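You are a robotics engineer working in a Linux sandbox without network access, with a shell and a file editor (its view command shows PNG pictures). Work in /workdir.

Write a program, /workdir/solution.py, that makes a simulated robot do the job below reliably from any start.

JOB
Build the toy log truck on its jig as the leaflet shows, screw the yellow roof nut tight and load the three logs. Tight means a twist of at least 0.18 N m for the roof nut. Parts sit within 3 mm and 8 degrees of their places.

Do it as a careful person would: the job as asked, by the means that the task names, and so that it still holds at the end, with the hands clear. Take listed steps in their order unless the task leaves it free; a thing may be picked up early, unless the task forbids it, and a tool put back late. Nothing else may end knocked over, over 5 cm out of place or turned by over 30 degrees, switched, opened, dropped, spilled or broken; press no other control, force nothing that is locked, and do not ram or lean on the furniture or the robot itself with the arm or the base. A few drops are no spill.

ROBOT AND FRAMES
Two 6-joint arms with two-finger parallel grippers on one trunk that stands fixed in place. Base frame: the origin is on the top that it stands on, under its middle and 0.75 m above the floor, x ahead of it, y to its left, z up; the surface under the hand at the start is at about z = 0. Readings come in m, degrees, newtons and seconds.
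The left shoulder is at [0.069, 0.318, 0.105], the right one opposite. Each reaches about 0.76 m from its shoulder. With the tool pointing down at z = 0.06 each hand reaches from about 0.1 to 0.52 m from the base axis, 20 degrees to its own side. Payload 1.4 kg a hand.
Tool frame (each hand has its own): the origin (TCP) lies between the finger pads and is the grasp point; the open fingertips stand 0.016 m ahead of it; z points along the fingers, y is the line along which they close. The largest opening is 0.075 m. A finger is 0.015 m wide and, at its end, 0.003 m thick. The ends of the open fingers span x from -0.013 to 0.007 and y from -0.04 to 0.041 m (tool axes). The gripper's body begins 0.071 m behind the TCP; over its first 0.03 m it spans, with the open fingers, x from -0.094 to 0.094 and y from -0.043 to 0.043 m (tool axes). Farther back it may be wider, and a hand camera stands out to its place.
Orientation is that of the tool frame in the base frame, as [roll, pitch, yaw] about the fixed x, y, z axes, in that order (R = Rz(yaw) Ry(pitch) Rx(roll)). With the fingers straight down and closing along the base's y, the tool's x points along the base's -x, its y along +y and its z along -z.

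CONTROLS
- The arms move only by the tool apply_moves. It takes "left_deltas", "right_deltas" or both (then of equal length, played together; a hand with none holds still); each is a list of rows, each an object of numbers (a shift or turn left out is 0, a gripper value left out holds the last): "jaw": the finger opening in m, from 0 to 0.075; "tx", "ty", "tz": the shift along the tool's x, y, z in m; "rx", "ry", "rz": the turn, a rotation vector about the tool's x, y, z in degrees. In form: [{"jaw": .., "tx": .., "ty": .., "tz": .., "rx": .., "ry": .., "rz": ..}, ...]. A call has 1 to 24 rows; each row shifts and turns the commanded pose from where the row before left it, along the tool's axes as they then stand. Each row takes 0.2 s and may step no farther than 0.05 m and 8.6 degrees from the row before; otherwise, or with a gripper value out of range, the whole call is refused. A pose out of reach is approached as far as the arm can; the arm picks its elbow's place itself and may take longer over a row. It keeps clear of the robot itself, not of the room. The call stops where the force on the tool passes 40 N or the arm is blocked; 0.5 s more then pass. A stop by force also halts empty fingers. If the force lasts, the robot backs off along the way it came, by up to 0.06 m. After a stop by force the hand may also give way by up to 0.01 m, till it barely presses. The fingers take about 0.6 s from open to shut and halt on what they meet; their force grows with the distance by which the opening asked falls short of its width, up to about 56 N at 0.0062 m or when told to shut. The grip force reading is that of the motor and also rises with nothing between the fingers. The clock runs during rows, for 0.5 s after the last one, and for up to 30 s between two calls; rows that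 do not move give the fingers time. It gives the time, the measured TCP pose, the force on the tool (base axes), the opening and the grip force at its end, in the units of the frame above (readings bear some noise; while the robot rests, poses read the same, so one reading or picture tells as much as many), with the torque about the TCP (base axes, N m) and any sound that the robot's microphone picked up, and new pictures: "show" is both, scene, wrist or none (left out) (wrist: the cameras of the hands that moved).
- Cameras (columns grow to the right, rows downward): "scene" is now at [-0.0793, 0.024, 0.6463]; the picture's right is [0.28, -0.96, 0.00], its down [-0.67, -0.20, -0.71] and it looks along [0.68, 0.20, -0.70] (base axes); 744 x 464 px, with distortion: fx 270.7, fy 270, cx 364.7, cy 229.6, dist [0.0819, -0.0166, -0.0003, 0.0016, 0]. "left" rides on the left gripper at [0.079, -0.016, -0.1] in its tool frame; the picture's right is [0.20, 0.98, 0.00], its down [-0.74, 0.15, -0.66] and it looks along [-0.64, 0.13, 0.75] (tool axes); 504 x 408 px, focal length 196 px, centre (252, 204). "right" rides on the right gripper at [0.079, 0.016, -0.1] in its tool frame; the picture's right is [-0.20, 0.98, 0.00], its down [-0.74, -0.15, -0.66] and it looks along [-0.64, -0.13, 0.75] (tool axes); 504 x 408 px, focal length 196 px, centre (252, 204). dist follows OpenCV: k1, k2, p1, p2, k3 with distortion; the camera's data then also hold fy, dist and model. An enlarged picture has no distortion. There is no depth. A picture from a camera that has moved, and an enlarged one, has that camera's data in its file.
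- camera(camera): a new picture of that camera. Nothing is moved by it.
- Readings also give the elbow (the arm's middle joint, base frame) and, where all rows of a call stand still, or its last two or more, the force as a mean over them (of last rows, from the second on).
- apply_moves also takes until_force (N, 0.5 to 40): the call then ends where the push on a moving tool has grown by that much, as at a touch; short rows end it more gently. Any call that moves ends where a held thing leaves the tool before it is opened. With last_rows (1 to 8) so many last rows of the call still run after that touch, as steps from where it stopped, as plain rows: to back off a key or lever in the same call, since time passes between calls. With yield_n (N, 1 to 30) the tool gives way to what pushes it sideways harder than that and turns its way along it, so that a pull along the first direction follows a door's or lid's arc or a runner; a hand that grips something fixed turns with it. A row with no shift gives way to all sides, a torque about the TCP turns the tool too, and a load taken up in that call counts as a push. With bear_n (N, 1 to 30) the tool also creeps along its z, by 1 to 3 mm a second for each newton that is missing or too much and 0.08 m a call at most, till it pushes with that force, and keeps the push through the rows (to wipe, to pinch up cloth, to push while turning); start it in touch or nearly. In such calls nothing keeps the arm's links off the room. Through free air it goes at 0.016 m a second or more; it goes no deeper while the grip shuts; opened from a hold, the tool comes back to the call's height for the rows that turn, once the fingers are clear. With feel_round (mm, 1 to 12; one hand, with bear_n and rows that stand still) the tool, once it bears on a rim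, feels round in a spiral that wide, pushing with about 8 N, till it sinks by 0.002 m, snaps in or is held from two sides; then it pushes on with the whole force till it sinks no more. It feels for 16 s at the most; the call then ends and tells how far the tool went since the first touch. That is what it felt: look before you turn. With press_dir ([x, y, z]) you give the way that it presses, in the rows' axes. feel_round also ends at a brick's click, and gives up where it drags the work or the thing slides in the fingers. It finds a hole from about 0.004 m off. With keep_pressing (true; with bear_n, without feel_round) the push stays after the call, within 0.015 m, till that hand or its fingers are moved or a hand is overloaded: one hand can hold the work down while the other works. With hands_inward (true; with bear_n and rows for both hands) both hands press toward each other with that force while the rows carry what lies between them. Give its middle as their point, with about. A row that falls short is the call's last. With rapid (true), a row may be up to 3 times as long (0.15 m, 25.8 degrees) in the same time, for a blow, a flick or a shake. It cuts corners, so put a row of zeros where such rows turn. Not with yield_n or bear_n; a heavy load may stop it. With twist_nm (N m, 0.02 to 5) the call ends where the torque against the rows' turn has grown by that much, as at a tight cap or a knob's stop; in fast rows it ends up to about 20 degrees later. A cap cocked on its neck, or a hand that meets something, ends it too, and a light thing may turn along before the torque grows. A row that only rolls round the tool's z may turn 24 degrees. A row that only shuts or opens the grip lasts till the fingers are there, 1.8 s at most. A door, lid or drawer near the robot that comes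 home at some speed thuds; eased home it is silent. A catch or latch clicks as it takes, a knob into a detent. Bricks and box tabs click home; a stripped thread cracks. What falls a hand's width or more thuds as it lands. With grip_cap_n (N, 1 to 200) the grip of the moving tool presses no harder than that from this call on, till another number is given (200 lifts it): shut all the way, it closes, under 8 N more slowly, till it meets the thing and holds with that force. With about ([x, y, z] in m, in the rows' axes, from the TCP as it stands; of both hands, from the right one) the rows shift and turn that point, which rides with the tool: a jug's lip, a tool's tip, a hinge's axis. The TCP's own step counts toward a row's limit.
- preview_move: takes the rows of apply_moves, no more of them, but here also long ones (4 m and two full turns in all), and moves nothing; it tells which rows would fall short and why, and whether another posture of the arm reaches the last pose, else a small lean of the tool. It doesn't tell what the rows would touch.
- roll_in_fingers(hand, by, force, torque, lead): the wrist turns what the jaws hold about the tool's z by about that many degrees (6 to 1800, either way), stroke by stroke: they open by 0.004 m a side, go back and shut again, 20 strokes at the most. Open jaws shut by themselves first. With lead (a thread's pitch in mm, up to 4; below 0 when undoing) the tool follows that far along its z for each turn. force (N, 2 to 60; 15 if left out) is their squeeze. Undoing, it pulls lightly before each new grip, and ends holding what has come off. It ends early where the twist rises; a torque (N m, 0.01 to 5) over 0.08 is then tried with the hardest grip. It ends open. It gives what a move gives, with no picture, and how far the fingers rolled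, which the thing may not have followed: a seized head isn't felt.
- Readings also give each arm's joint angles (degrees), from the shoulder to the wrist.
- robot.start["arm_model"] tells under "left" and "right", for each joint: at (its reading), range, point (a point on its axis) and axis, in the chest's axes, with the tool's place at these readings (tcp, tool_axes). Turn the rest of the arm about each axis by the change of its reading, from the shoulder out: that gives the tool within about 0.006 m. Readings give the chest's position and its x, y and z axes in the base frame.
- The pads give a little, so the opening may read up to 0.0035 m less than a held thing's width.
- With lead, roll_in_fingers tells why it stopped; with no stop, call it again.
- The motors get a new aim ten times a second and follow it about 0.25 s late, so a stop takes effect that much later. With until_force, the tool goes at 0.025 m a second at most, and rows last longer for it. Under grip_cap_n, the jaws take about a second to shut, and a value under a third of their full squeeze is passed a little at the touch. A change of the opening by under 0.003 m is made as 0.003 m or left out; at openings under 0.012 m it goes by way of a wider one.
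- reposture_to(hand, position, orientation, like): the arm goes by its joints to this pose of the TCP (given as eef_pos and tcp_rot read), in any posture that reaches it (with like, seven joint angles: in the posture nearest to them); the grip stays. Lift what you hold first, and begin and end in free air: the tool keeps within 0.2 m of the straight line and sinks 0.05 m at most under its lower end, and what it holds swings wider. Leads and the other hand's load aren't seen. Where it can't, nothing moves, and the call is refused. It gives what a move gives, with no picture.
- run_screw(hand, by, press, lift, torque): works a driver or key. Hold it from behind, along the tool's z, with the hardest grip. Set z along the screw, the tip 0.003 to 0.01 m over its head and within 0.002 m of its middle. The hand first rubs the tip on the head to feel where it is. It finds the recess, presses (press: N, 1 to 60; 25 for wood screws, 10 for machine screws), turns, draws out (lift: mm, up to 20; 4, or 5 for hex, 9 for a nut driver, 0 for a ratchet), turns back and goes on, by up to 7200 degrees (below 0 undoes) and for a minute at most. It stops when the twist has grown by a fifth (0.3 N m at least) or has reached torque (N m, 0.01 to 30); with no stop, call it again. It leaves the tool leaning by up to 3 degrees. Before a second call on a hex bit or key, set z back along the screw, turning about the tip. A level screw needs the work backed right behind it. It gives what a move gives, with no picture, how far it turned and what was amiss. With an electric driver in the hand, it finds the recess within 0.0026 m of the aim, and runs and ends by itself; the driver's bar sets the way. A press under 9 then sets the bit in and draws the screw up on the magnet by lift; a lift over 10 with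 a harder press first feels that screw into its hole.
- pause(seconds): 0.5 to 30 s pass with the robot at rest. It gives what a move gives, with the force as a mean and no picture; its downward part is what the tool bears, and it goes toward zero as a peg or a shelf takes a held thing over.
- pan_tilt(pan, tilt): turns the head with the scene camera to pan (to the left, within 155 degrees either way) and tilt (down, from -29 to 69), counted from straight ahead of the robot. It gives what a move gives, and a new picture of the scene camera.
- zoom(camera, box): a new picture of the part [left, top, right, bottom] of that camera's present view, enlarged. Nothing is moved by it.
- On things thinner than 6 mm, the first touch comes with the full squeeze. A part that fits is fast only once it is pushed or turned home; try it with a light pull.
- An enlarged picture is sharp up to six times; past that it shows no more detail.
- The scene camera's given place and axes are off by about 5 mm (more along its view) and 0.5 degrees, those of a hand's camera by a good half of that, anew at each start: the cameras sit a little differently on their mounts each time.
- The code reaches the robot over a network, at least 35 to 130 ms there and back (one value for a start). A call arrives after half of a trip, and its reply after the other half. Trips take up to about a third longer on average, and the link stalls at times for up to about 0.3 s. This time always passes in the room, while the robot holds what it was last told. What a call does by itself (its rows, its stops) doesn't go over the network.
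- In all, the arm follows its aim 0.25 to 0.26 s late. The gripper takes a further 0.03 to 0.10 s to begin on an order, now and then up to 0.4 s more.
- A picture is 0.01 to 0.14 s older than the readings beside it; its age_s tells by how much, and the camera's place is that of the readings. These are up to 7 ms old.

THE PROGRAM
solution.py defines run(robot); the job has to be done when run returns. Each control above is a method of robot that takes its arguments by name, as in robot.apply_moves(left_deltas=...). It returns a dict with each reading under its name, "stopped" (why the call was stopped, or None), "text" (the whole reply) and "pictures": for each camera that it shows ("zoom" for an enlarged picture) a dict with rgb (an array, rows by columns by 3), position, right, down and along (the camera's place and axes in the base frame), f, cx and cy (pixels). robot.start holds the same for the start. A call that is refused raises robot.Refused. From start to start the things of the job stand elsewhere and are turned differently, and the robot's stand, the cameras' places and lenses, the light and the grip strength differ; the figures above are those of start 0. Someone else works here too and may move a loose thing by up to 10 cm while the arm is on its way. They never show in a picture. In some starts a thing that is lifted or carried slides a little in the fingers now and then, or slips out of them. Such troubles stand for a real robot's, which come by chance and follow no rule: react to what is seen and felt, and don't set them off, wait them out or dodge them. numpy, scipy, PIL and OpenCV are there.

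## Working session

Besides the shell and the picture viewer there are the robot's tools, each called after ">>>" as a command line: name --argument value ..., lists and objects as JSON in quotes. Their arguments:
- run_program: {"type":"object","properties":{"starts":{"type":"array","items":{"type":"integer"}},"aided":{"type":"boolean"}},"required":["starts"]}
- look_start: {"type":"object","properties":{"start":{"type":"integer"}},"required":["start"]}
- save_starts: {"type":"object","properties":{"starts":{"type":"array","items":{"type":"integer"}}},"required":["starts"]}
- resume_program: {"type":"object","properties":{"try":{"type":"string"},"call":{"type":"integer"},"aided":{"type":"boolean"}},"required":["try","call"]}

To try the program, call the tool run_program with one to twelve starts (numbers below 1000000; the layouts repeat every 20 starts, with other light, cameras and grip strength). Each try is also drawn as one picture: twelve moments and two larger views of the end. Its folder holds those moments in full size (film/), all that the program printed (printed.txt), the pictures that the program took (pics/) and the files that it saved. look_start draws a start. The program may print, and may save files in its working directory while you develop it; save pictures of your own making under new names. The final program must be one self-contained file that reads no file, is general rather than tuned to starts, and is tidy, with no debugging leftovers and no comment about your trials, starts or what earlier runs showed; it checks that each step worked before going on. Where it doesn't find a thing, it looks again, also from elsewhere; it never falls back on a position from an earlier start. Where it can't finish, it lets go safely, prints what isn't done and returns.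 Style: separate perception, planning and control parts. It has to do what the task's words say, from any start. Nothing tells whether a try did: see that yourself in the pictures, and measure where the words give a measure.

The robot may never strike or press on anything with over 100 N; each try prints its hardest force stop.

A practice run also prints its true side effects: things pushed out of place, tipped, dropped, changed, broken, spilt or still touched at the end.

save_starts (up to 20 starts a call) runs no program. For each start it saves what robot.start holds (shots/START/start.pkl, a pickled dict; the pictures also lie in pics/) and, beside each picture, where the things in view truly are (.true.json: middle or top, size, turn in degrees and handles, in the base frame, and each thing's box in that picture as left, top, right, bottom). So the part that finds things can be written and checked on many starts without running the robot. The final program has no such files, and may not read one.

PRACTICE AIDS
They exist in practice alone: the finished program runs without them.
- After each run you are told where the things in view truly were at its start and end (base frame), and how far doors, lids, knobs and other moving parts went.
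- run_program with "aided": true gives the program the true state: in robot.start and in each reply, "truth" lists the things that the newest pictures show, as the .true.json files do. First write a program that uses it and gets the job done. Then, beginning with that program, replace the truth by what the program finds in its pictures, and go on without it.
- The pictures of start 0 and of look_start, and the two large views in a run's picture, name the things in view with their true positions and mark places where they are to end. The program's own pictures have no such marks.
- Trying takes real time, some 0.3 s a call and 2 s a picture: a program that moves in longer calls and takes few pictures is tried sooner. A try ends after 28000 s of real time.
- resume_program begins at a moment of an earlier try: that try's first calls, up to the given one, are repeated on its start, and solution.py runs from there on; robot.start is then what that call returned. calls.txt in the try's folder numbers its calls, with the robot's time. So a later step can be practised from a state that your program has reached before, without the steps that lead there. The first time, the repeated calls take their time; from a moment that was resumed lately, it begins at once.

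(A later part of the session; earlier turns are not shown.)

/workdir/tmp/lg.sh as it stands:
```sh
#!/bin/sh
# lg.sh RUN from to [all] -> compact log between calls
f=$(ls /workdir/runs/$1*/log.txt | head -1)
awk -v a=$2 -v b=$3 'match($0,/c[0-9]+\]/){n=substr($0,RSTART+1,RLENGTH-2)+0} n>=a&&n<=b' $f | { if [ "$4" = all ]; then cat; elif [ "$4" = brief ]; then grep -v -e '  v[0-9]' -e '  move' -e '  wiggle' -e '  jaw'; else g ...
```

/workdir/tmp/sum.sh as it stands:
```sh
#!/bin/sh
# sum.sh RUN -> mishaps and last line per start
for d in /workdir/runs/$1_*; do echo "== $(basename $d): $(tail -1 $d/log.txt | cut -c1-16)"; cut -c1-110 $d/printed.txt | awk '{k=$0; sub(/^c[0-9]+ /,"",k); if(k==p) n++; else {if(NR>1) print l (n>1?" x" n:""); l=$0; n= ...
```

```bash
cd /workdir; cat src/c_edges.py; cat tmp/hook.py
```

```text
# ======================================================================================================
# Perception: pictures, and fitting shapes to their edges
# ======================================================================================================

def tones(colours):
    logs = np.log(colours + 10)
    return np.stack([logs.mean(-1), logs[..., 0] - logs[..., 1], logs[..., 1] - logs[..., 2]], -1)


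def likeness(shades, ranges):
    """How well tones agree with the ranges of paints, from 0 to 1."""
    excess = np.maximum(np.maximum(ranges[..., 0] - shades, shades - ranges[..., 1]), 0)
    return np.exp(-0.5 * np.sum((excess / np.float32([0.15, 0.04, 0.05])) ** 2, -1))


PAINT_RANGES = np.float32(list(PAINTS.values()))
MAP_BORDER = 50


class View:
    """A picture without distortion, in balanced colours, with its camera's pose."""

    def __init__(self, rgb, focal, centre, pose):
        self.rgb, self.focal, self.centre, self.pose = rgb, focal, centre, pose
        self.size = np.array(rgb.shape[1::-1])
        self.smooth = cv2.GaussianBlur(rgb, (0, 0), 0.7)
        self._paint_maps = {}

    @classmethod
    def of(cls, picture, pose):
        return cls(np.float32(picture["rgb"]), picture["f"], np.array([picture["cx"], picture["cy"]]) - 0.5, pose)

    def balanced(self, mat_colour):
        """The view with the mat at MAT_COLOUR; what is burnt out stays white."""
        gains = np.float32(MAT_COLOUR / mat_colour)
        burnt = np.clip((self.rgb.min(2, keepdims=True) - 200) / 45, 0, 1)
        return View(self.rgb * (gains + burnt * (gains.max() - gains)), self.focal, self.centre, self.pose)

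    def reduced(self, factor):
        if factor < 1.2:
            return self
        rgb = cv2.resize(self.rgb, None, fx=1 / factor, fy=1 / factor, interpolation=cv2.INTER_AREA)
        return View(rgb, self.focal / factor, (self.centre + 0.5) / factor - 0.5, self.pose)

    @cached_property
    def tones(self):
        return tones(self.smooth)

    def paint_map(self, paint):
        if paint not in self._paint_maps:
            self._paint_maps[paint] = np.pad(likeness(self.tones, PAINT_RANGES[paint]), MAP_BORDER)
        return self._paint_maps[paint]

    @cached_property
    def edge_maps(self):
        """How much each pixel lies on an edge, for eight directions of the edge's normal."""
        dx, dy = (cv2.Sobel(self.smooth, cv2.CV_32F, *order) / 4 for order in ((1, 0), (0, 1)))
        level = (np.linalg.norm(self.smooth, axis=2) + 60) ** 2
        xx, yy, xy = (np.einsum("vuc,vuc->vu", a, b) / level for a, b in ((dx, dx), (dy, dy), (dx, dy)))
        maps = []
        for angle in np.arange(8) * np.pi / 8:
            c, s = np.float32([np.cos(angle), np.sin(angle)])
            energy = np.maximum((c * c - 2 * s * s) * xx + (s * s - 2 * c * c) * yy + 6 * c * s * xy, 0)
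            maps.append(np.pad(cv2.GaussianBlur(energy / (energy + np.float32(0.01)), (0, 0), 1.0), MAP_BORDER))
        return np.array(maps)

    def scale(self, point):
        """Pixels to a metre at a point."""
        return self.focal / max(self.project(point)[1], 0.03)

    def pixel_rates(self, points, directions, origin):
        """How the points' pixels move along the directions, for a step of the points about an origin."""
        local = transform(inverse(self.pose), points)
        depth = local[:, 2:]
        rates = np.c_[directions, -np.sum(directions * local[:, :2], 1) / depth[:, 0]] * self.focal / depth
        rates = rates @ self.pose[:3, :3].T
        return np.c_[rates, np.cross(points - origin, rates)]

    def project(self, points):
        """Pixels and depths of points."""
        local = transform(inverse(self.pose), points)
        depth = np.maximum(local[..., 2], 5 * MM)
        return self.centre + self.focal * local[..., :2] / depth[..., None], local[..., 2]

    def ray(self, pixels):
        flat = (np.asarray(pixels) - self.centre) / self.focal
        return np.concatenate([flat, np.ones_like(flat[..., :1])], -1) @ self.pose[:3, :3].T

    def on_level(self, pixels, height):
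        """Where the pixels' rays meet a level plane."""
        rays = self.ray(pixels)
        return self.pose[:3, 3] + rays * ((height - self.pose[2, 3]) / rays[..., 2:])

    def contains(self, pixels, margin=2):
        return np.all((pixels >= margin) & (pixels <= self.size - 1 - margin), -1)

    def silhouette(self, solids, pose):
        """The mask of the pixels that the solids cover."""
        mask = np.zeros(self.size[::-1], np.uint8)
        for solid in solids:
            cv2.fillConvexPoly(mask, cv2.convexHull(np.int32(self.project(transform(pose, solid.points))[0])), 1)
        return mask

    def read(self, pixels):
        flat = np.float32(pixels).reshape(len(pixels), -1, 2)
        values = cv2.remap(self.smooth, flat, None, cv2.INTER_LINEAR, borderMode=cv2.BORDER_REPLICATE)
        return values.reshape(pixels.shape[:-1] + (3,))


@dataclass
class Samples:
    """Points on the visible edges of a shape, in the shape's frame."""
    points: np.ndarray
    tangents: np.ndarray
    inward: np.ndarray
    outline: np.ndarray
    paints: np.ndarray

    def __len__(self):
        return len(self.points)

    def select(self, keep):
        return Samples(*(value[keep] for value in vars(self).values()))

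    def in_picture(self, view, pose):
        """Pixels, and the edges' normals in the picture, which point into the shape at its outline."""
        pixels = view.project(transform(pose, self.points))[0]
        along = unit(view.project(transform(pose, self.points + 0.2 * MM * self.tangents))[0] - pixels)
        inner = view.project(transform(pose, self.points + 0.2 * MM * self.inward))[0] - pixels
        normals = np.c_[-along[:, 1], along[:, 0]]
        return pixels, normals * np.where(np.sum(normals * inner, 1) < 0, -1, 1)[:, None]


def sample_edges(view, shape, pose, screens=(), spacing=4.0, most=200):
    """Evenly spread points on the edges that show; `screens` are other (shape, pose) that may hide them."""
    eye = transform(inverse(pose), view.pose[:3, 3])
    start, end = shape.points[shape.pairs[:, 0]], shape.points[shape.pairs[:, 1]]
    facing = np.einsum("eki,ei->ek", shape.normals, unit(eye - (start + end) / 2))
    outline = (facing[:, 0] > 0) != (facing[:, 1] > 0)
    shown = outline | (~shape.rounded & (facing.min(1) > 0.1))
    first, first_depth = view.project(transform(pose, start))
    last, last_depth = view.project(transform(pose, end))
    shown &= (np.minimum(first_depth, last_depth) > 10 * MM)
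    shown &= np.all(np.maximum(first, last) > 0, 1) & np.all(np.minimum(first, last) < view.size, 1)
    lengths = np.linalg.norm(last - first, axis=1) * shown
    ends = np.cumsum(lengths)
    spacing = max(spacing, ends[-1] / (4 * most))
    places = np.arange(spacing / 2, ends[-1], spacing)
    edge = np.searchsorted(ends, places)
    share = 1 - (ends[edge] - places) / lengths[edge]
    share = share * first_depth[edge] / (share * first_depth[edge] + (1 - share) * last_depth[edge])
    points = start[edge] + share[:, None] * (end - start)[edge]
    samples = Samples(points, unit(end - start)[edge], -shape.normals[edge].sum(1), outline[edge], shape.paints[edge])
    samples = samples.select(view.contains(view.project(transform(pose, points))[0]))
    if len(samples) > 2 * most:
        samples = samples.select(np.linspace(0, len(samples) - 1, 2 * most).astype(int))
    samples = samples.select(~shape.hides(samples.points, eye))
    for screen, screen_pose in screens:
        change = inverse(screen_pose) @ pose
        samples = samples.select(~screen.hides(transform(change, samples.points), transform(change, eye)))
    return samples


def match_edges(view, samples, pixels, normals, slack):
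    """For each sample, the offset along its normal to the likeliest edge, and that edge's quality from 0 to 1."""
    reach = int(np.ceil(2.5 * slack.max())) + 1
    line = pixels[:, None] + np.arange(-reach - 3, reach + 4)[:, None] * normals[:, None]
    along = np.c_[normals[:, 1], -normals[:, 0]][:, None]
    colours = sum(view.read(line + side * along) for side in (-1.5, 0, 1.5)) / 3
    slope = np.linalg.norm(colours[:, 3:-1] - colours[:, 1:-3], axis=2) * view.contains(line[:, 2:-2], 1)
    before, here, after = slope[:, :-2], slope[:, 1:-1], slope[:, 2:]
    peak = (here >= before) & (here > after)
    offsets = np.arange(-reach, reach + 1) + peak * (before - after) / 2 / np.minimum(before - 2 * here + after, -1e-6)
    energy = (here / (np.linalg.norm(colours[:, 3:-3], axis=2) + 60)) ** 2
    painted = likeness(tones(colours), PAINT_RANGES[samples.paints][:, None])
    inside, outside = np.maximum(painted[:, 5:-1], painted[:, 6:]), np.maximum(painted[:, 1:-5], painted[:, :-6])
    painted = np.where(samples.outline[:, None], inside, np.maximum(inside, outside))
    quality = peak * energy / (energy + 0.002) * (0.1 + 0.9 * painted) * np.exp(-0.5 * (offsets / slack[:, None]) ** 2)
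    best = np.arange(len(pixels)), quality.argmax(1)
    return offsets[best], quality[best]


@dataclass
class Fit:
    """A pose with its covariance; support is the share of the `count` edge samples that the picture confirms."""
    pose: np.ndarray
    spread: np.ndarray
    support: float = 0.0
    count: int = 0


def model_error(points, eye, flaw, origin):
    """What no number of samples removes: the covariance of a pose due to small flaws of the model."""
    middle = points.mean(0)
    extent = max(np.sqrt(np.mean(np.sum((points - middle) ** 2, 1))), 3 * MM)
    error = np.diag([flaw ** 2] * 3 + [(flaw / extent) ** 2] * 3)
    error[:3, :3] += np.outer(middle - eye, middle - eye) * (1.5 * flaw / extent) ** 2
    return carry(origin - middle) @ error @ carry(origin - middle).T


def refine(view, shape, prior, start, screens):
    """Draws a shape from `start` onto the picture's edges, weighing them against the prior fit."""
    pose, known, covariance = start, np.linalg.inv(prior.spread), prior.spread
    for stage, most_slack in enumerate((3.5, 2.5, 1.6, 1.0, 0.5)):
        if stage in (0, 2):
            samples = sample_edges(view, shape, pose, screens)
        if len(samples) < 10:
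            return Fit(prior.pose, prior.spread)
        points = transform(pose, samples.points)
        pixels, normals = samples.in_picture(view, pose)
        rates = view.pixel_rates(points, normals, pose[:3, 3])
        doubt = np.sqrt(np.einsum("ni,ij,nj->n", rates, prior.spread, rates))
        scale = view.scale(points.mean(0))
        least, flaw = np.hypot(0.9, shape.roughness * scale), np.hypot(0.12 * MM, 0.2 / scale)
        offsets, quality = match_edges(view, samples, pixels, normals, np.hypot(least, np.minimum(doubt, most_slack)))
        weighted = rates.T * quality ** 2 / least ** 2
        discount = np.linalg.inv(np.eye(6) + weighted @ rates @ model_error(points, view.pose[:3, 3], flaw, pose[:3, 3]))
        covariance = np.linalg.inv(known + discount @ weighted @ rates)
        pose = nudged(pose, covariance @ (discount @ weighted @ offsets + known @ difference(prior.pose, pose)))
    return Fit(pose, (covariance + covariance.T) / 2, float(quality.mean()), len(samples))


def slide(view, shape, pose, covariance, reach, screens=()):
    """Slides the shape's drawing over the picture by up to `reach` pixels: the best (score, pose)."""
    samples = sample_edges(view, shape, pose, screens, most=60)
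    if len(samples) < 10:
        return 0.0, pose
    pixels, normals = samples.in_picture(view, pose)
    direction = np.round(np.arctan2(normals[:, 1], normals[:, 0]) * 8 / np.pi).astype(int) % 8
    reach = int(min(reach, MAP_BORDER - 4))
    window = (2 * reach + 1,) * 2
    spots, inner = (np.round(pixels + depth * normals).astype(int) + MAP_BORDER - reach for depth in (0, 2.5))
    votes = sliding_window_view(view.edge_maps, window, (1, 2))[direction, spots[:, 1], spots[:, 0]]
    for paint in np.unique(samples.paints):
        own = (samples.paints == paint) & samples.outline
        votes[own] *= 0.1 + 0.9 * sliding_window_view(view.paint_map(paint), window)[inner[own, 1], inner[own, 0]]
    scores = (votes * np.where(samples.outline, 1, 0.5)[:, None, None]).sum(0) / (len(samples) + 5)
    anchor = samples.points.mean(0)
    goal = view.project(transform(pose, anchor))[0] + np.unravel_index(scores.argmax(), scores.shape)[::-1] - reach
    for _ in range(3):
        point = transform(pose, anchor)
        rates = view.pixel_rates(np.array([point, point]), np.eye(2), pose[:3, 3])
        miss = np.linalg.solve(rates @ covariance @ rates.T + 0.25 * np.eye(2), goal - view.project(point)[0])
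        pose = nudged(pose, covariance @ rates.T @ miss)
    return float(scores.max()), pose


def best_fit(view, shape, prior, starts, screens):
    fits = [refine(view, shape, prior, start, screens) for start in starts]
    return max(fits, key=lambda fit: fit.support * fit.count / (fit.count + 10) - 0.004 * surprise(fit, prior))


def surprise(fit, prior):
    step = difference(fit.pose, prior.pose)
    return step @ np.linalg.solve(prior.spread, step)


def align(view, shape, prior, screens):
    """The shape's pose in a view, searched as widely as the prior's covariance asks."""
    samples = sample_edges(view, shape, prior.pose, screens, most=60)
    if len(samples) < 10:
        return Fit(prior.pose, prior.spread)
    points = transform(prior.pose, samples.points)
    rates = np.array([view.pixel_rates(points, np.tile(way, (len(points), 1)), prior.pose[:3, 3]) for way in np.eye(2)])
    common = rates.mean(1)
    shift, warp = (np.sqrt(np.mean(np.einsum("...i,ij,...j->...", part, prior.spread, part)))
                   for part in (common, rates - common[:, None]))
    starts = [prior.pose]
    if max(shift, warp) > 2:
        factor = np.clip(max(warp / 3, shift / 12), 1, 4)
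        coarse = view.reduced(factor)
        gain = prior.spread @ common.T @ np.linalg.inv(common @ prior.spread @ common.T)
        steps = np.random.default_rng(0).multivariate_normal(np.zeros(6), 1.5 * prior.spread, int(min(warp * 6, 40)))
        guesses = [prior.pose] + [nudged(prior.pose, step - gain @ common @ step) for step in steps]
        found = [slide(coarse, shape, guess, prior.spread, 3 * shift / factor + 2, screens) for guess in guesses]
        starts += [pose for _, pose in sorted(found, key=lambda item: -item[0])[:3]]
        if coarse is not view:
            starts = [refine(coarse, shape, prior, start, screens).pose for start in starts]
    return best_fit(view, shape, prior, starts, screens)


# ---- dev hook -------------------------------------------------------------------------------------
import pickle, time, traceback
np.set_printoptions(precision=2, suppress=True, linewidth=220)
VIEWS = []; MOVES = []; T0 = time.time(); STATE = {}
OUT = open('log.txt', 'w')
def say(*a): print(f"[{STATE.get('t', 0):6.1f} c{STATE.get('n', 0)}]", *a, file=OUT, flush=True)
def mm(step): return np.r_[step[:3] / MM, step[3:] / DEG].round(1).tolist()
def snap(bench): return dict(things=[(t.kind.name, t.world().copy(), t.parent is bench.hand) for t in bench.things], hand=bench.hand.pose.copy(), opening=bench.opening, joints=bench.hand.joints.copy(), errors=bench.hand.errors.copy(), stand=bench.hand.stand.pose.copy(), mount=bench.cameras['left'].pose.copy(), scene=bench.cameras['scene'].pose.copy())
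_picture = Eyes.picture
def picture(self, camera, points=None):
    v = _picture(self, camera, points); STATE['bench'] = self.bench
    v.log = dict(i=len(VIEWS), camera=camera, jpg=cv2.imencode('.jpg', v.rgb.clip(0, 255).astype('u1')[:, :, ::-1], [1, 96, cv2.IMWRITE_JPEG_SAMPLING_FACTOR, cv2.IMWRITE_JPEG_SAMPLING_FACTOR_444])[1], focal=v.focal, centre=v.centre, before=snap(self.bench), pose0=v.pose, pose=v.pose, after=snap(self.bench), fits=[], tag=STATE.get('tag', ''), call=STATE.get('n', 0))
    VIEWS.append(v.log); return v
Eyes.picture = picture
_sight = Eyes.sight
def sight(self, view, camera, thing, doubt=None):
    prior = self.belief.expect(thing, self.bench.cameras[camera])
    f = _sight(self, view, camera, thing, doubt)
    view.log['fits'].append((thing.kind.name, f.support, f.count, difference(f.pose, prior.pose), np.sqrt(np.diag(prior.spread)), np.sqrt(np.diag(f.spread))))
    view.log.update(pose=view.pose, after=snap(self.bench)); return f
Eyes.sight = sight
_study = Eyes.study
def study(self, view, camera, *a, **k):
    fits = _study(self, view, camera, *a, **k)
    say(f"  v{view.log['i']} {camera} f{view.focal:.0f}", '; '.join(f"{n[:5]} {s:.2f}/{c} d{np.linalg.norm(d[:3]) / MM:.1f},{np.linalg.norm(d[3:]) / DEG:.1f}" for n, s, c, d, _, _ in view.log['fits'] if c))
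    return fits
Eyes.study = study
_note = Arm._note
def note(self, reply):
    _note(self, reply); STATE['t'] = reply.get('time', 0)
Arm._note = note
_play = Arm._play
def play(self, joint_aims, smooth, **k):
    q0 = self.hand.joints.copy(); a0 = self.kinematics.inverse(self.aim)
    try: _play(self, joint_aims, smooth, **k)
    except Mishap: say('BLOCKED', self.reply['stopped'], self.reply['text'][-300:]); raise
    MOVES.append(dict(q0=q0, a0=a0, aims=np.array(joint_aims), q=self.hand.joints.copy(), force=self.reply['left_force'], moment=self.reply['left_moment'], tag=STATE.get('tag', ''), t=STATE['t']))
Arm._play = play
class Counting:
    def __init__(s, r): s._r = r; s.start = r.start; s.Refused = r.Refused
    def __getattr__(s, n):
        f = getattr(s._r, n)
        def call(**k):
            STATE['n'] = STATE.get('n', 0) + 1
            r = f(**k)
            if 'truth' in r and r['truth']: STATE['truth'] = r['truth']
            if 'sound' in r.get('text', '').lower() or 'hear' in r.get('text', '').lower(): say('SOUND', [l for l in r['text'].split('\n') if 'sound' in l.lower() or 'hear' in l.lower()])
            return r
        return call
def guarded(main):
    def run(robot):
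        try: main(Counting(robot))
        except BaseException: print(traceback.format_exc().replace('^', '').replace('~', '')[-120:]); say(traceback.format_exc())
        finally:
            pickle.dump(dict(log=VIEWS, moves=MOVES), open('log.pkl', 'wb')); print(f'cpu {time.process_time():.0f}s wall {time.time() - T0:.0f}s calls', STATE.get('n'), 'pics', len(VIEWS))
    return run
def report(bench):
    say('stand', mm(difference(bench.hand.stand.pose, np.eye(4))), 'errors', (bench.hand.errors[:12] / DEG).round(1).tolist())
    for t in bench.things:
        p = t.world(); say('   ', t.kind.name, (transform(p, t.shape.middle) / MM).round(1), f'yaw {heading(p) / DEG:.1f} z-axis', p[:3, 2])
def wrap(cls, name, before=None, after=None):
    f = getattr(cls, name)
    def g(self, *a, **k):
        if before: before(self, *a, **k)
        try: r = f(self, *a, **k)
        except Mishap as m:
            if not hasattr(m, 'said'): m.said = 1; say('MISHAP in', name, m); print(f"c{STATE.get('n')}", end=' ')
            raise
        if after: after(self, r, *a, **k)
        return r
    setattr(cls, name, g)
def descr(p): return f"({p[0,3]/MM:.0f},{p[1,3]/MM:.0f},{p[2,3]/MM:.0f}) face {np.arctan2(-p[1,0],-p[0,0])/DEG:.0f} lean {np.arccos(-p[2,2])/DEG:.0f}"
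import io, base64, zlib
SHARED = {n: v for n, v in list(globals().items()) if isinstance(v, Kind)}; SHARED.update({n + '.shape': v.shape for n, v in list(SHARED.items())})
def freeze(b):
    ids = {id(v): n for n, v in SHARED.items()}; ids[id(b.arm.robot)] = 'robot'; f = io.BytesIO(); p = pickle.Pickler(f); p.persistent_id = lambda o: ids.get(id(o))
    lenses = {c: dict(l, rgb=np.zeros(l['rgb'].shape, 'u1')) for c, l in b.eyes.lenses.items()}
    p.dump(dict(bench=vars(b.bench) | dict(idle_hand=b.bench.idle_hand[1], kinematics=None, hand=None, belief=None, semblance=None, cameras=None, things=None), kin={k: v for k, v in vars(b.bench.kinematics).items() if k != 'limbs'}, cov=b.belief.covariance,
                nodes=[(type(n).__name__, {k: (b.belief.nodes.index(v) if k == 'parent' and v is not None else v.pose if k == 'stand' else v) for k, v in vars(n).items() if k != 'kinematics'}, n in b.bench.things) for n in b.belief.nodes],
                lenses=lenses, colours=b.eyes.mat_colours, arm={k: v for k, v in vars(b.arm).items() if k in ('aim', 'droop')}, grasp=b.grasp and vars(b.grasp), seated={s.name: b.belief.nodes.index(t) for s, t in b.seated.items()}))
    return zlib.compress(f.getvalue())
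def thaw(blob, robot, steps):
    u = pickle.Unpickler(io.BytesIO(zlib.decompress(blob))); u.persistent_load = lambda n: robot if n == 'robot' else SHARED[n]; d = u.load()
    start = pickle.loads(zlib.decompress(base64.b64decode(START0))); real = robot.start; robot.start = start; b = Builder(robot); robot.start = real
    bench = b.bench; vars(bench.kinematics).update(d['kin']); vars(bench.kinematics).pop('limbs', 0); bench.mount = d['bench']['mount']; bench.opening = d['bench']['opening']; bench.idle_hand = (bench.idle_hand[0], d['bench']['idle_hand'])
    nodes = b.belief.nodes; old = d['nodes'][3][0] == 'Thing'
    if old: nodes.pop()
    for i, (cls, v, live) in enumerate(d['nodes']):
        if i >= len(nodes): nodes.append(Thing(v['kind'], v['pose']))
        vars(nodes[i]).update(v)
        if live: bench.things.append(nodes[i])
    bench.hand.stand = Node(bench.hand.stand)
    for n in nodes: n.parent = None if n.parent is None else nodes[n.parent]
    b.belief.covariance = d['cov']; old and b.belief.add(bench.semblance, spread(0, 0)); b.eyes.lenses = d['lenses']; b.eyes.mat_colours = d['colours']; vars(b.arm).update(d['arm']); b.arm.reply = real; b.grasp = d.get('grasp') and Grasp(**d['grasp'])
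    b.seated = {s: nodes[d['seated'][s.name]] for s in steps if s.name in d['seated']}
    return b
def _tag(self, seat): STATE['tag'] = seat.name; open(f"state_{STATE.get('n', 0)}.bin", 'wb').write(freeze(self)); say('=====', seat.name, f'cpu {time.process_time():.0f} wall {time.time() - T0:.0f}')
wrap(Builder, 'install', _tag)
wrap(Builder, 'get_to_know_the_bench', None, lambda s, r: report(s.bench))
wrap(Planner, 'transfer', None, lambda s, r, t, seat, g=None: say('plan', 'HELD' if g else '', descr(t.world() @ r.grasp.tool), '->', descr(r.hand), 'direct' if r.direct else 'STOP', f'w {r.grasp.width / MM:.0f} cost {r.grasp.cost:.1f}'))
wrap(Arm, 'follow', None, lambda s, r, poses, free=True, smooth=True, **k: say('    move' if smooth else '    wiggle', len(poses), descr(s.hand.pose), 'miss', mm(r), 'F', s.reply['left_force'], 'Mz', s.reply['left_moment'][2], '' if free else 'guarded', s.reply['stopped'] or ''))
wrap(Arm, 'jaw', None, lambda s, r, w: say('    jaw', w, s.bench.opening))
def inhand(s, t): return mm(difference(t.kind.twin(t.pose, inverse(s.grasp.tool)), inverse(s.grasp.tool)))
wrap(Builder, 'take', None, lambda s, r, t, g: say('taken', inhand(s, t)))
wrap(Builder, 'watch_seat', None, lambda s, r, t, seat, h: say('  seat', f'h {h / MM:.1f} lead {s.height_over(t, seat) / MM:.1f}', mm(s.off_seat(t, seat)), 'in hand', inhand(s, t)))
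wrap(Builder, 'watch_nut', None, lambda s, r, t: say('  nut', (t.pose[:3, 3] / MM).round(2)))
wrap(Builder, 'pass_gate', lambda s, t, seat, tr, g: say('gate', g))
wrap(Builder, 'sits', None, lambda s, r, t, seat, h=0: say('CHECK', r, seat.name, mm(s.off_seat(t, seat))))
wrap(Builder, 'inspect', lambda s: STATE.update(tag='inspect'), lambda s, r: report(s.bench))
wrap(Builder, 'recover', lambda s, seat, keep_hold: say('RECOVER', keep_hold))
wrap(Eyes, 'examine', None, lambda s, r, c, t: say('examine', c, r, f'yaw {heading(t.world()) / DEG:.0f}'))
wrap(Bench, 'forget', lambda s, t: say('forget', t.kind.name, (t.middle() / MM).round(0), t.missed))
wrap(Bench, 'add', None, lambda s, t, *a, **k: say('found', t.kind.name, (t.middle() / MM).round(0), t.world()[:3, 2]))
for _n in ('travel', 'find', 'watch_loose', 'watch_held', 'check_hold', 'slide_down', 'put_on_mat', 'screw_down', 'install'): wrap(Builder, _n)
run = guarded(run)
```

```bash
cd /workdir; sh tmp/sum.sh 027 12; W=190 sh tmp/lg.sh 027_start9 195 260 all
```

```text
== 027_start10: [1438.4 c1310]  
c269 hood: the hood lies otherwise than it seemed x2
c333 hood: the hood slid in the fingers
c488 cab: the cab does not go in
c561 roof: the roof lies otherwise than it seemed
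c1128 log 1: the log 1 does not sit in its place
c1249 log 3: the fingers met something on their way to the log
The truck is built, its roof nut is tight and the logs are loaded.
cpu 313s wall 2289s calls 1310 pics 711
== 027_start2: [ 846.4 c709]   
c591 exhaust stack: the exhaust stack slid in the fingers
c641 exhaust stack: the exhaust stack does not go in
c661 exhaust stack: the exhaust stack slid in the fingers
c682 exhaust stack: no way is found to bring the exhaust stack from where it is to its place x9
Stopped: the exhaust stack could not be put in its place
Not done: exhaust stack, stake 1, stake 2, stake 3, stake 4, log 1, log 2, log 3.
cpu 156s wall 1525s calls 709 pics 368
== 027_start3: [1079.7 c965]   
c171 deck: the arm was stopped (stopped in row 3 (left hand): the held thing left the tool; the commanded pose
c172 deck: the arm was stopped (stopped in row 1 (left hand): the held thing left the tool; the commanded pose
c177 deck: the deck lies otherwise than it seemed
c611 exhaust stack: the exhaust stack slid in the fingers
The truck is built, its roof nut is tight and the logs are loaded.
cpu 202s wall 1761s calls 965 pics 501
== 027_start5: [1433.2 c1118]  
c172 deck: the deck slid in the fingers
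c391 roof nut: the arm was stopped (stopped in row 3 (left hand): the held thing left the tool; the commanded 
c657 roof nut: the roof nut does not get tight
c1059 log 2: the log slid in the fingers x2
c1088 log 2: the log 2 does not sit in its place
c1091 log 2: no way is found to bring the log 2 from where it is to its place x9
Stopped: the log 2 could not be put in its place
Not done: log 2, log 3.
cpu 1410s wall 3234s calls 1118 pics 558
== 027_start6: [1068.2 c1000]  
The truck is built, its roof nut is tight and the logs are loaded.
cpu 192s wall 1725s calls 1000 pics 536
== 027_start7: [1068.0 c1021]  
The truck is built, its roof nut is tight and the logs are loaded.
cpu 192s wall 1733s calls 1021 pics 530
== 027_start8: [1056.6 c957]   
The truck is built, its roof nut is tight and the logs are loaded.
cpu 176s wall 1720s calls 957 pics 500
== 027_start9: [ 556.4 c468]   
c225 hood: the hood lies otherwise than it seemed x2
c270 hood: the hood slid in the fingers
c300 hood: the hood lies otherwise than it seemed
c335 hood: the hood slid in the fingers x2
c373 hood: a pose is out of reach x2
c406 hood: the hood lies otherwise than it seemed x2
c454 hood: the hood slid in the fingers
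Stopped: the hood could not be put in its place
Not done: hood, cab, roof, roof nut, exhaust stack, stake 1, stake 2, stake 3, stake 4, log 1, log 2, log 3.
cpu 212s wall 958s calls 468 pics 257
c195] v111 scene f2017 chass 0.54/153 d0.1,0.0; wheel 0.83/206 d0,0.0; wheel 0.73/203 d0,0.0; deck 0.88/283 d0.2,0.1; wheel 0.69/30 d0.2,0.0
c195] seat h 58.0 lead 57.3 [-0.4,-0.6,57.6,-0.1,0.1,0.1] in hand [0.4,0,-1.3,0.1,-0.1,0]
c196] move 1 (340,325,107) face 91 lean 3 miss [0.6,1.0,0.9,-0.2,-0.1,-0.1] F [1.0,0.8,-0.6] g 
c197] move 1 (341,325,96) face 91 lean 3 miss [0.6,1.2,0.9,-0.1,0.2,-0.1] F [-0.1,0.6,-0.8] g 
c198] v112 left f196 wheel 0.65/36 d1.6,0.3; wheel 0.34/17 d0.2,0.1; exhau 0.66/87 d0.8,0.1; deck 0.91/189 d0.1,0.0; cab 0.79/274 d0.3,0.1
c199] v113 left f685 chass 0.58/52 d0.3,0.0; wheel 0.43/43 d0,0.0; deck 0.78/231 d0.1,0.0
c200] v114 scene f2063 chass 0.53/115 d0.1,0.0; wheel 0.77/195 d0,0.0; wheel 0.77/195 d0,0.0; wheel 0.75/57 d0.1,0.1; deck 0.89/289 d0.1,0.0
c200] seat h 35.0 lead 33.6 [-0.2,-0.6,34.1,0.3,0.2,0.1] in hand [0.4,0,-1.3,0.1,-0.1,0]
c200] gate 0.03
c201] move 1 (341,326,95) face 91 lean 3 miss [0.2,0.7,-0.6,-0.1,0.2,0] F [-0.5,-0.3,-0.5] 
c202] move 1 (341,326,94) face 91 lean 3 miss [0,0.3,1.3,-0.2,-0.2,0] F [-0.6,-0.2,-1.8] 
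c203] v115 left f196 wheel 0.54/38 d0.2,0.0; wheel 0.43/16 d0.1,0.0; exhau 0.63/91 d0.5,0.3; deck 0.92/191 d0.1,0.0; cab 0.79/278 d0.1,0.0
c204] v116 left f685 chass 0.57/54 d0.2,0.0; wheel 0.42/37 d0,0.0; deck 0.80/234 d0.1,0.0
c205] v117 scene f2063 chass 0.53/104 d0.1,0.0; wheel 0.79/195 d0,0.0; wheel 0.77/194 d0.1,0.0; wheel 0.72/66 d0.1,0.0; deck 0.88/286 d0,0.0
c205] seat h 33.0 lead 31.5 [-0.1,-0.6,31.8,-0.1,0.2,0] in hand [0.4,0,-1.3,0.1,-0.1,0]
c206] wiggle 23 (340,326,84) face 90 lean 3 miss [0.7,0.5,1.2,0,0,0.1] F [1.8,0.1,-0.2] g 
c207] v118 left f196 chass 0.66/38 d1.0,0.1; wheel 0.54/88 d0.2,0.2; wheel 0.46/16 d0.1,0.0; exhau 0.64/92 d0.5,0.0; cab 0.81/293 d0.1,0.0; deck 0.92/191 d0.1,0.0; wheel 0.28/18 d0.1,0.0
c208] v119 left f685 chass 0.60/65 d0,0.0; wheel 0.77/44 d0.4,0.1; deck 0.83/230 d0.1,0.0
c209] v120 scene f2086 chass 0.54/91 d0.1,0.0; wheel 0.79/193 d0,0.0; wheel 0.76/186 d0,0.0; wheel 0.74/98 d0.1,0.0; deck 0.88/292 d0.1,0.0
c209] seat h 23.0 lead 21.2 [0.2,-0.5,21.3,0.1,0.1,0] in hand [0.4,0,-1.3,0.1,-0.1,0]
c210] move 1 (340,326,69) face 90 lean 3 miss [0.4,0.5,1.1,0,0,-0.1] F [-0.6,-0.4,-1.4] g 
c211] move 1 (340,326,61) face 90 lean 3 miss [0.2,0.4,-3.2,0.1,-0.2,-0.2] F [0.5,-1.1,3.5] g 
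c212] v121 left f196 chass 0.70/53 d0.3,0.1; wheel 0.52/145 d0.1,0.1; cab 0.81/330 d0.4,0.1; deck 0.93/173 d0.1,0.0; exhau 0.61/66 d0.1,0.0
c213] v122 left f687 chass 0.54/66 d0.1,0.0; deck 0.86/195 d0.1,0.1
c214] v123 scene f2137 chass 0.60/63 d0,0.0; wheel 0.78/188 d0.1,0.0; wheel 0.69/169 d0.2,0.1; wheel 0.72/217 d0.1,0.1; deck 0.92/251 d0.1,0.0
c214] seat h 0.0 lead -0.3 [0.1,-0.5,-0.4,0,0,0] in hand [0.4,0,-1.3,0.2,-0.1,0]
c215] move 1 (341,326,62) face 90 lean 3 miss [-0.3,0.2,-0.4,0.1,-0.1,-0.1] F [0.2,0.4,-1.2] g 
c216] jaw 0.066 0.0666
c217] move 4 (341,326,99) face 90 lean 3 miss [0.7,0.4,-1.8,-0.1,0.3,0] F [1.6,0.3,1.0] 
c218] v124 left f196 chass 0.72/37 d0.8,0.1; wheel 0.54/125 d0.6,0.1; wheel 0.54/66 d0.1,0.1; exhau 0.68/89 d0.1,0.3; cab 0.76/268 d0,0.0; deck 0.97/171 d0.5,0.2
c219] v125 left f303 chass 0.68/39 d0.4,0.0; wheel 0.71/188 d0.2,0.0; wheel 0.56/94 d0.1,0.0; wheel 0.58/87 d0.1,0.0; deck 0.97/259 d0.1,0.1; cab 0.76/126 d0.1,0.0
c220] v126 scene f2013 chass 0.68/66 d0.1,0.0; wheel 0.74/232 d0.1,0.1; wheel 0.77/217 d0,0.0; wheel 0.70/185 d0.1,0.0; deck 0.91/300 d0.5,0.2; cab 0.74/261 d0,0.0
c220] CHECK True deck [0,-0.5,0,0,0,0.1]
c220] ===== hood cpu 63 wall 400
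c221] v127 scene f2290 
c221] examine scene True yaw -89
c221] plan (468,630,34) face 91 lean 21 -> (341,229,83) face 90 lean 21 direct w 46 cost 0.3
c222] jaw 0.061 0.0615
c223] move 74 (476,629,81) face 91 lean 22 miss [-8.2,0.9,-6.6,-0.6,1.9,0] F [-9.8,-7.6,-4.0] 
c224] v128 left f196 hood 0.16/169 d10.4,1.9; roof 0.16/81 d14.8,2.0; mat 0.39/30 d1.4,0.2
c225] v129 left f515 hood 0.08/400 d1.2,0.3
c225] forget hood [468. 633. 26.] 2
c225] examine left False yaw -89
c225] MISHAP in take the hood lies otherwise than it seemed
c225] RECOVER True
c226] jaw 0.069 0.0696
c227] move 4 (496,646,133) face 95 lean 30 miss [-23.5,-18.9,-19.7,-5.1,6.3,0] F [-6.9,-2.8,-5.3] 
c227] ===== hood cpu 69 wall 419
c227] forget roof [469. 750. 19.] 1
c231] v130 scene f624 log 0.66/83 d0,0.0; log 0.62/78 d0,0.0; chass 0.71/63 d0,0.0; log 0.66/74 d0,0.0; wheel 0.68/89 d0,0.0
c231] v131 scene f674 log 0.64/90 d0,0.0; log 0.69/85 d0,0.0; chass 0.72/66 d0,0.0; log 0.65/80 d0.1,0.0; wheel 0.70/99 d0,0.0
c231] v132 scene f805 chass 0.74/64 d0,0.0; wheel 0.68/120 d0,0.0; wheel 0.67/108 d0,0.0; wheel 0.72/82 d0,0.0; deck 0.96/227 d0.2,0.1
c231] v133 scene f944 chass 0.70/63 d0,0.0; wheel 0.68/125 d0,0.0; wheel 0.72/98 d0,0.0; deck 0.97/175 d0,0.0; wheel 0.75/50 d0,0.0
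c231] found hood [476. 395. 34.] [-0.28 -0.96 0. ]
c232] v134 scene f2285 wheel 0.65/128 d0.1,0.0; chass 0.65/44 d0,0.0; wheel 0.64/62 d0,0.0; cab 0.04/391 d0,0.0; exhau 0.76/117 d0,0.2; hood 0.38/202 d0.7,1.0
c232] forget hood [476. 395. 34.] 0
c232] examine scene False yaw -16
c233] move 64 (156,625,184) face 76 lean 23 miss [-10.9,-6.4,26.0,-2.1,3.3,-0.2] F [1.4,3.7,3.6] 
c237] v135 scene f624 log 0.65/83 d0,0.0; log 0.65/78 d0,0.0; chass 0.68/66 d0,0.0; log 0.65/74 d0,0.0; wheel 0.69/89 d0,0.0
c237] v136 scene f671 log 0.60/90 d0,0.0; log 0.68/84 d0,0.0; chass 0.70/68 d0,0.0; log 0.63/80 d0,0.0; wheel 0.68/94 d0,0.0
c237] v137 scene f805 chass 0.70/67 d0,0.0; wheel 0.68/122 d0,0.0; wheel 0.67/108 d0,0.0; wheel 0.70/106 d0,0.0; deck 0.95/239 d0,0.0
c237] v138 scene f944 chass 0.71/67 d0,0.0; wheel 0.68/124 d0,0.0; wheel 0.70/126 d0,0.0; deck 0.96/189 d0,0.0; wheel 0.76/51 d0,0.0
c237] found hood [466. 633. 26.] [ 0. -0. 1.]
c238] v139 scene f2261 hood 0.56/304 d0.3,0.4; mat 0.85/166 d0,0.0
c238] forget hood [466. 633. 26.] 0
c238] examine scene True yaw -93
c238] plan (465,630,35) face 87 lean 18 -> (341,230,83) face 90 lean 18 direct w 46 cost 0.3
c239] jaw 0.061 0.0615
c240] move 74 (494,655,81) face 89 lean 24 miss [-28.4,-25.0,-6.9,-5.4,5.9,0.6] F [-5.2,-3.7,0.2] 
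c241] v140 left f196 hood 0.03/240 d3.8,0.4; mat 0.16/52 d2.2,0.4
c242] v141 left f410 hood 0.00/400 d0.1,0.0
c242] forget hood [466. 633. 26.] 2
c242] examine left False yaw -93
c242] MISHAP in take the hood lies otherwise than it seemed
c242] RECOVER True
c243] jaw 0.069 0.0693
c244] move 4 (496,656,42) face 87 lean 23 miss [-14.8,-12.3,31.8,-1.0,1.4,0.7] F [9.7,7.2,2.6] 
c244] ===== hood cpu 92 wall 488
c244] forget cab [450. 339. 44.] 1
c248] v142 scene f624 log 0.67/83 d0,0.0; log 0.63/78 d0,0.0; chass 0.73/63 d0,0.0; log 0.66/74 d0,0.0; wheel 0.68/89 d0,0.0
c248] v143 scene f674 log 0.64/90 d0,0.0; log 0.69/85 d0,0.0; chass 0.73/70 d0,0.0; log 0.65/80 d0,0.0; wheel 0.72/101 d0,0.0
c248] v144 scene f805 chass 0.73/66 d0,0.0; wheel 0.65/121 d0,0.0; wheel 0.68/108 d0,0.0; wheel 0.73/89 d0,0.0; deck 0.96/229 d0,0.0
c248] v145 scene f944 chass 0.69/63 d0,0.0; wheel 0.68/124 d0,0.0; wheel 0.73/107 d0,0.0; deck 0.97/178 d0,0.0; wheel 0.75/50 d0,0.0
c248] found cab [476. 409. 44.] [0. 0. 1.]
c249] move 69 (158,633,167) face 75 lean 23 miss [-13.0,-13.8,42.9,-1.9,2.8,0.6] F [1.4,4.4,4.2] 
c253] v146 scene f624 log 0.66/83 d0,0.0; log 0.65/78 d0,0.0; chass 0.72/65 d0,0.0; log 0.67/74 d0,0.0; wheel 0.69/88 d0,0.0
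c253] v147 scene f674 log 0.63/90 d0,0.0; log 0.70/85 d0,0.0; chass 0.70/73 d0,0.0; log 0.65/80 d0,0.0; wheel 0.71/100 d0,0.0
c253] v148 scene f805 chass 0.71/67 d0,0.0; wheel 0.67/119 d0,0.0; wheel 0.69/108 d0,0.0; wheel 0.70/106 d0,0.0; deck 0.95/239 d0,0.0
c253] v149 scene f944 chass 0.67/66 d0,0.0; wheel 0.67/124 d0,0.0; wheel 0.70/126 d0,0.0; deck 0.96/188 d0,0.0; cab 0.88/198 d0.1,0.0
c253] found hood [481. 637. 26.] [0. 0. 1.]
c254] v150 scene f2290 hood 0.52/327 d0.2,0.1; cab 0.94/57 d0.1,0.1
c254] forget hood [481. 637. 26.] 0
c254] examine scene True yaw -118
c254] plan (480,635,34) face 62 lean 21 -> (341,229,83) face 90 lean 21 direct w 46 cost 0.3
c255] jaw 0.061 0.0615
c256] move 68 (487,647,36) face 62 lean 22 miss [-7.1,-12.0,38.0,-0.8,0.7,0.7] F [-9.2,-6.4,-4.0] 
c257] v151 left f196 hood 0.64/214 d4.9,0.8
c258] v152 left f434 hood 0.52/400 d1.9,0.4
c258] forget hood [482. 638. 26.] 0
c258] examine left True yaw -118
c259] move 1 (494,646,53) face 62 lean 24 miss [-14.2,-11.1,21.5,-2.3,2.0,0.9] F [-4.4,-3.0,-1.8] 
c260] move 1 (494,647,59) face 62 lean 24 miss [-14.3,-12.2,15.4,-2.4,2.6,0.5] F [-3.5,-1.9,-1.5] 
```

```bash
cd /workdir; ls runs/027_start9 | head -30; sed -n 220,230p runs/027_start9/calls.txt | cut -c1-400; cat src/f_kinematics.py; grep -c . runs/027_start10/log.txt; W=170 sh tmp/lg.sh 027_start10 262 300 | head -40
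```

```text
calls.txt
film
film.png
log.pkl
log.txt
pics
printed.txt
solution.py
state_108.bin
state_160.bin
state_220.bin
state_227.bin
state_244.bin
state_279.bin
state_302.bin
state_31.bin
state_335.bin
state_345.bin
state_373.bin
state_385.bin
state_408.bin
state_425.bin
state_70.bin
220 216.5 s zoom
221 216.7 s zoom
222 218.2 s apply_moves
223 221.9 s apply_moves
224 222.0 s zoom
225 222.3 s zoom
226 228.5 s apply_moves
227 229.7 s apply_moves
228 229.7 s zoom
229 229.8 s zoom
230 229.9 s zoom


# ======================================================================================================
# The arm's model
# ======================================================================================================

LEAST_BEND = 11 * DEG


def angle_about(axis, a, b):
    """The turn about an axis that brings a into line with b; a and b may be stacks of vectors."""
    return np.arctan2(np.sum((a @ skew(axis).T) * b, -1), np.sum(a * b, -1) - (a @ axis) * (b @ axis))


def spin(axis, angles, vectors):
    """Stacks of vectors turned about an axis by their angles."""
    along = (vectors @ axis)[..., None] * axis
    return along + (vectors - along) * np.cos(angles)[..., None] + vectors @ skew(axis).T * np.sin(angles)[..., None]


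class Kinematics:
    """Six joints: a turn about the upright, three parallel pitches, and two wrist axes that meet."""

    def __init__(self, model, chest):
        self.used = [i for i, axis in enumerate(model["axis"]) if any(axis)]
        self.rest = np.array(model["at"])[self.used] * DEG
        self.limits = np.array(model["range"])[self.used] * DEG
        self.points = transform(chest, np.array(model["point"])[self.used])
        self.axes = unit(np.array(model["axis"])[self.used]) @ chest[:3, :3].T
        self.tool = chest @ frame(model["tcp"], Rotation.from_matrix(np.transpose(model["tool_axes"])).as_matrix())
        self.wrist = self.points[5] + self.axes[5] * (self.axes[5] @ (self.points[4] - self.points[5]))
        self.base = self.points[0]
        self.upper, self.lower = np.diff(self.points[1:4], axis=0)
        self.bend = angle_about(self.axes[1], self.upper, self.lower)
        self.limits[2, int(self.bend < 0)] = self.rest[2] - self.bend + np.sign(self.bend) * LEAST_BEND

    def joint_motion(self, joint, change):
        axes = rotation(self.axes[joint] * change)
        return frame(self.points[joint] - axes @ self.points[joint], axes)

    def links(self, joints):
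        """How far each link has moved from where it lies in the model."""
        motions = [self.joint_motion(i, change) for i, change in enumerate(joints - self.rest)]
        return list(itertools.accumulate(motions, np.matmul))

    def forward(self, joints):
        return self.links(joints)[-1] @ self.tool

    def screws(self, joints):
        """A point on each joint's axis, and the axis."""
        links = self.links(joints)
        points = np.array([transform(link, point) for link, point in zip(links, self.points)])
        return points, np.array([link[:3, :3] @ axis for link, axis in zip(links, self.axes)])

    def inverse(self, poses):
        """The joint angles with the elbow up for a pose or a stack of poses; beyond its length the arm is straight."""
        motions = poses @ inverse(self.tool)
        upright, normal, bend, roll = self.axes[[0, 1, 4, 5]]
        wrist = motions[..., :3, :3] @ self.wrist + motions[..., :3, 3] - self.base
        swing = angle_about(upright, self.wrist - self.base, wrist)
        aimed, sideways = (spin(upright, -swing, motions[..., :3, :3] @ axis) for axis in (roll, bend))
        pitch = angle_about(normal, roll, aimed)
        bent = angle_about(bend, roll, spin(normal, -pitch, aimed))
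        rolled = angle_about(roll, bend, spin(bend, -bent, spin(normal, -pitch, sideways)))
        upper, lower = self.upper, self.lower
        span = spin(upright, -swing, wrist) + self.base - self.points[1] - spin(normal, pitch, self.wrist - self.points[3])
        cosine = (np.sum(span ** 2, -1) - upper @ upper - lower @ lower) / (2 * np.sqrt((upper @ upper) * (lower @ lower)))
        elbow = np.sign(self.bend) * np.arccos(np.clip(cosine, -1, 1)) - self.bend
        shoulder = angle_about(normal, upper + spin(normal, elbow, lower), span)
        joints = self.rest + np.stack([swing, shoulder, elbow, pitch - shoulder - elbow, bent, rolled], -1)
        return (joints + np.pi) % (2 * np.pi) - np.pi

    def margin(self, joints):
        """The least angle left to a joint's end."""
        return np.minimum(joints - self.limits[:, 0], self.limits[:, 1] - joints).min(-1)

    @cached_property
    def limbs(self):
        """Rough shapes of the first four links: the foot, the upper arm, the forearm and the wrist."""
        def limb(start, end, radius):
            axes, length = rotation_between(Z, unit(end - start)), np.linalg.norm(end - start) / MM
            rod = turned([(radius, -radius * 0.7), (radius, length + radius * 0.7)], corners=8)
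            return Shape().solid(transform(frame(start / MM, axes), rod), "black")

        foot = self.base * (1, 1, 0)
        return [limb(foot, foot + Z * self.points[1, 2], 50), limb(self.points[1], self.points[2], 45),
                limb(self.points[2], self.points[3], 55), limb(self.points[3], self.wrist, 40)]


def tool_axes(facing, lean=0.0):
    """Fingers down, the camera looking along `facing`, and the fingers leaning that way by `lean`."""
    return rotation(Z * facing) @ rotation(-Y * lean) @ np.diag([-1.0, 1.0, -1.0])
1671
c264] CHECK True deck [-0.2,-1.0,0,0.0,0,0.3]
c264] ===== hood cpu 64 wall 478
c265] examine scene True yaw -90
c265] plan (477,626,36) face 90 lean 21 -> (348,227,85) face 90 lean 21 direct w 46 cost 0.8
c266] jaw 0.061 0.0614
c267] move 70 (487,626,90) face 91 lean 22 miss [-9.4,0.4,-13.5,-1.2,2.6,0.4] F [-11.4,-8.5,-0.9] 
c269] forget hood [477. 630. 26.] 2
c269] examine left False yaw -90
c269] MISHAP in take the hood lies otherwise than it seemed
c269] RECOVER True
c270] jaw 0.068 0.0686
c271] move 4 (492,629,120) face 92 lean 26 miss [0.4,0.8,2.7,0.5,-0.6,0.1] F [6.6,4.3,2.1] 
c271] ===== hood cpu 70 wall 498
c271] forget roof [477. 731. 19.] 1
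c276] move 66 (145,620,215) face 75 lean 21 miss [0.6,-1.4,-5.2,-0.6,-0.1,-0.3] F [1.4,4.1,5.2] 
c280] found hood [476. 630. 26.] [ 0. -0. 1.]
c281] forget hood [476. 630. 26.] 0
c281] examine scene True yaw -92
c281] plan (476,627,35) face 88 lean 18 -> (348,228,83) face 90 lean 18 direct w 46 cost 0.3
c282] jaw 0.061 0.0614
c283] move 69 (487,639,99) face 90 lean 23 miss [-11.3,-11.9,-24.9,-3.5,4.7,0.2] F [-12.0,-9.9,-0.6] 
c285] forget hood [476. 630. 26.] 2
c285] examine left False yaw -92
c285] MISHAP in take the hood lies otherwise than it seemed
c285] RECOVER True
c286] jaw 0.068 0.0686
c287] move 4 (487,637,116) face 91 lean 24 miss [2.5,0.6,-2.1,0.2,-0.3,-0.1] F [-10.4,-7.8,-5.6] 
c287] ===== hood cpu 86 wall 544
c292] move 65 (147,619,211) face 75 lean 20 miss [-1.9,-0.3,-1.0,0,-0.4,0] F [0.3,0.1,1.4] 
c296] found hood [480. 630. 26.] [ 0. -0. 1.]
c297] forget hood [480. 630. 26.] 0
c297] examine scene True yaw -91
c297] plan (475,630,31) face -2 lean 36 -> (343,231,80) face 0 lean 36 direct w 58 cost 0.6
c298] jaw 0.073 0.0736
c299] move 50 (469,630,68) face -1 lean 35 miss [5.4,0.4,3.7,1.0,-0.8,-0.3] F [-0.5,0.5,0.5] 
```

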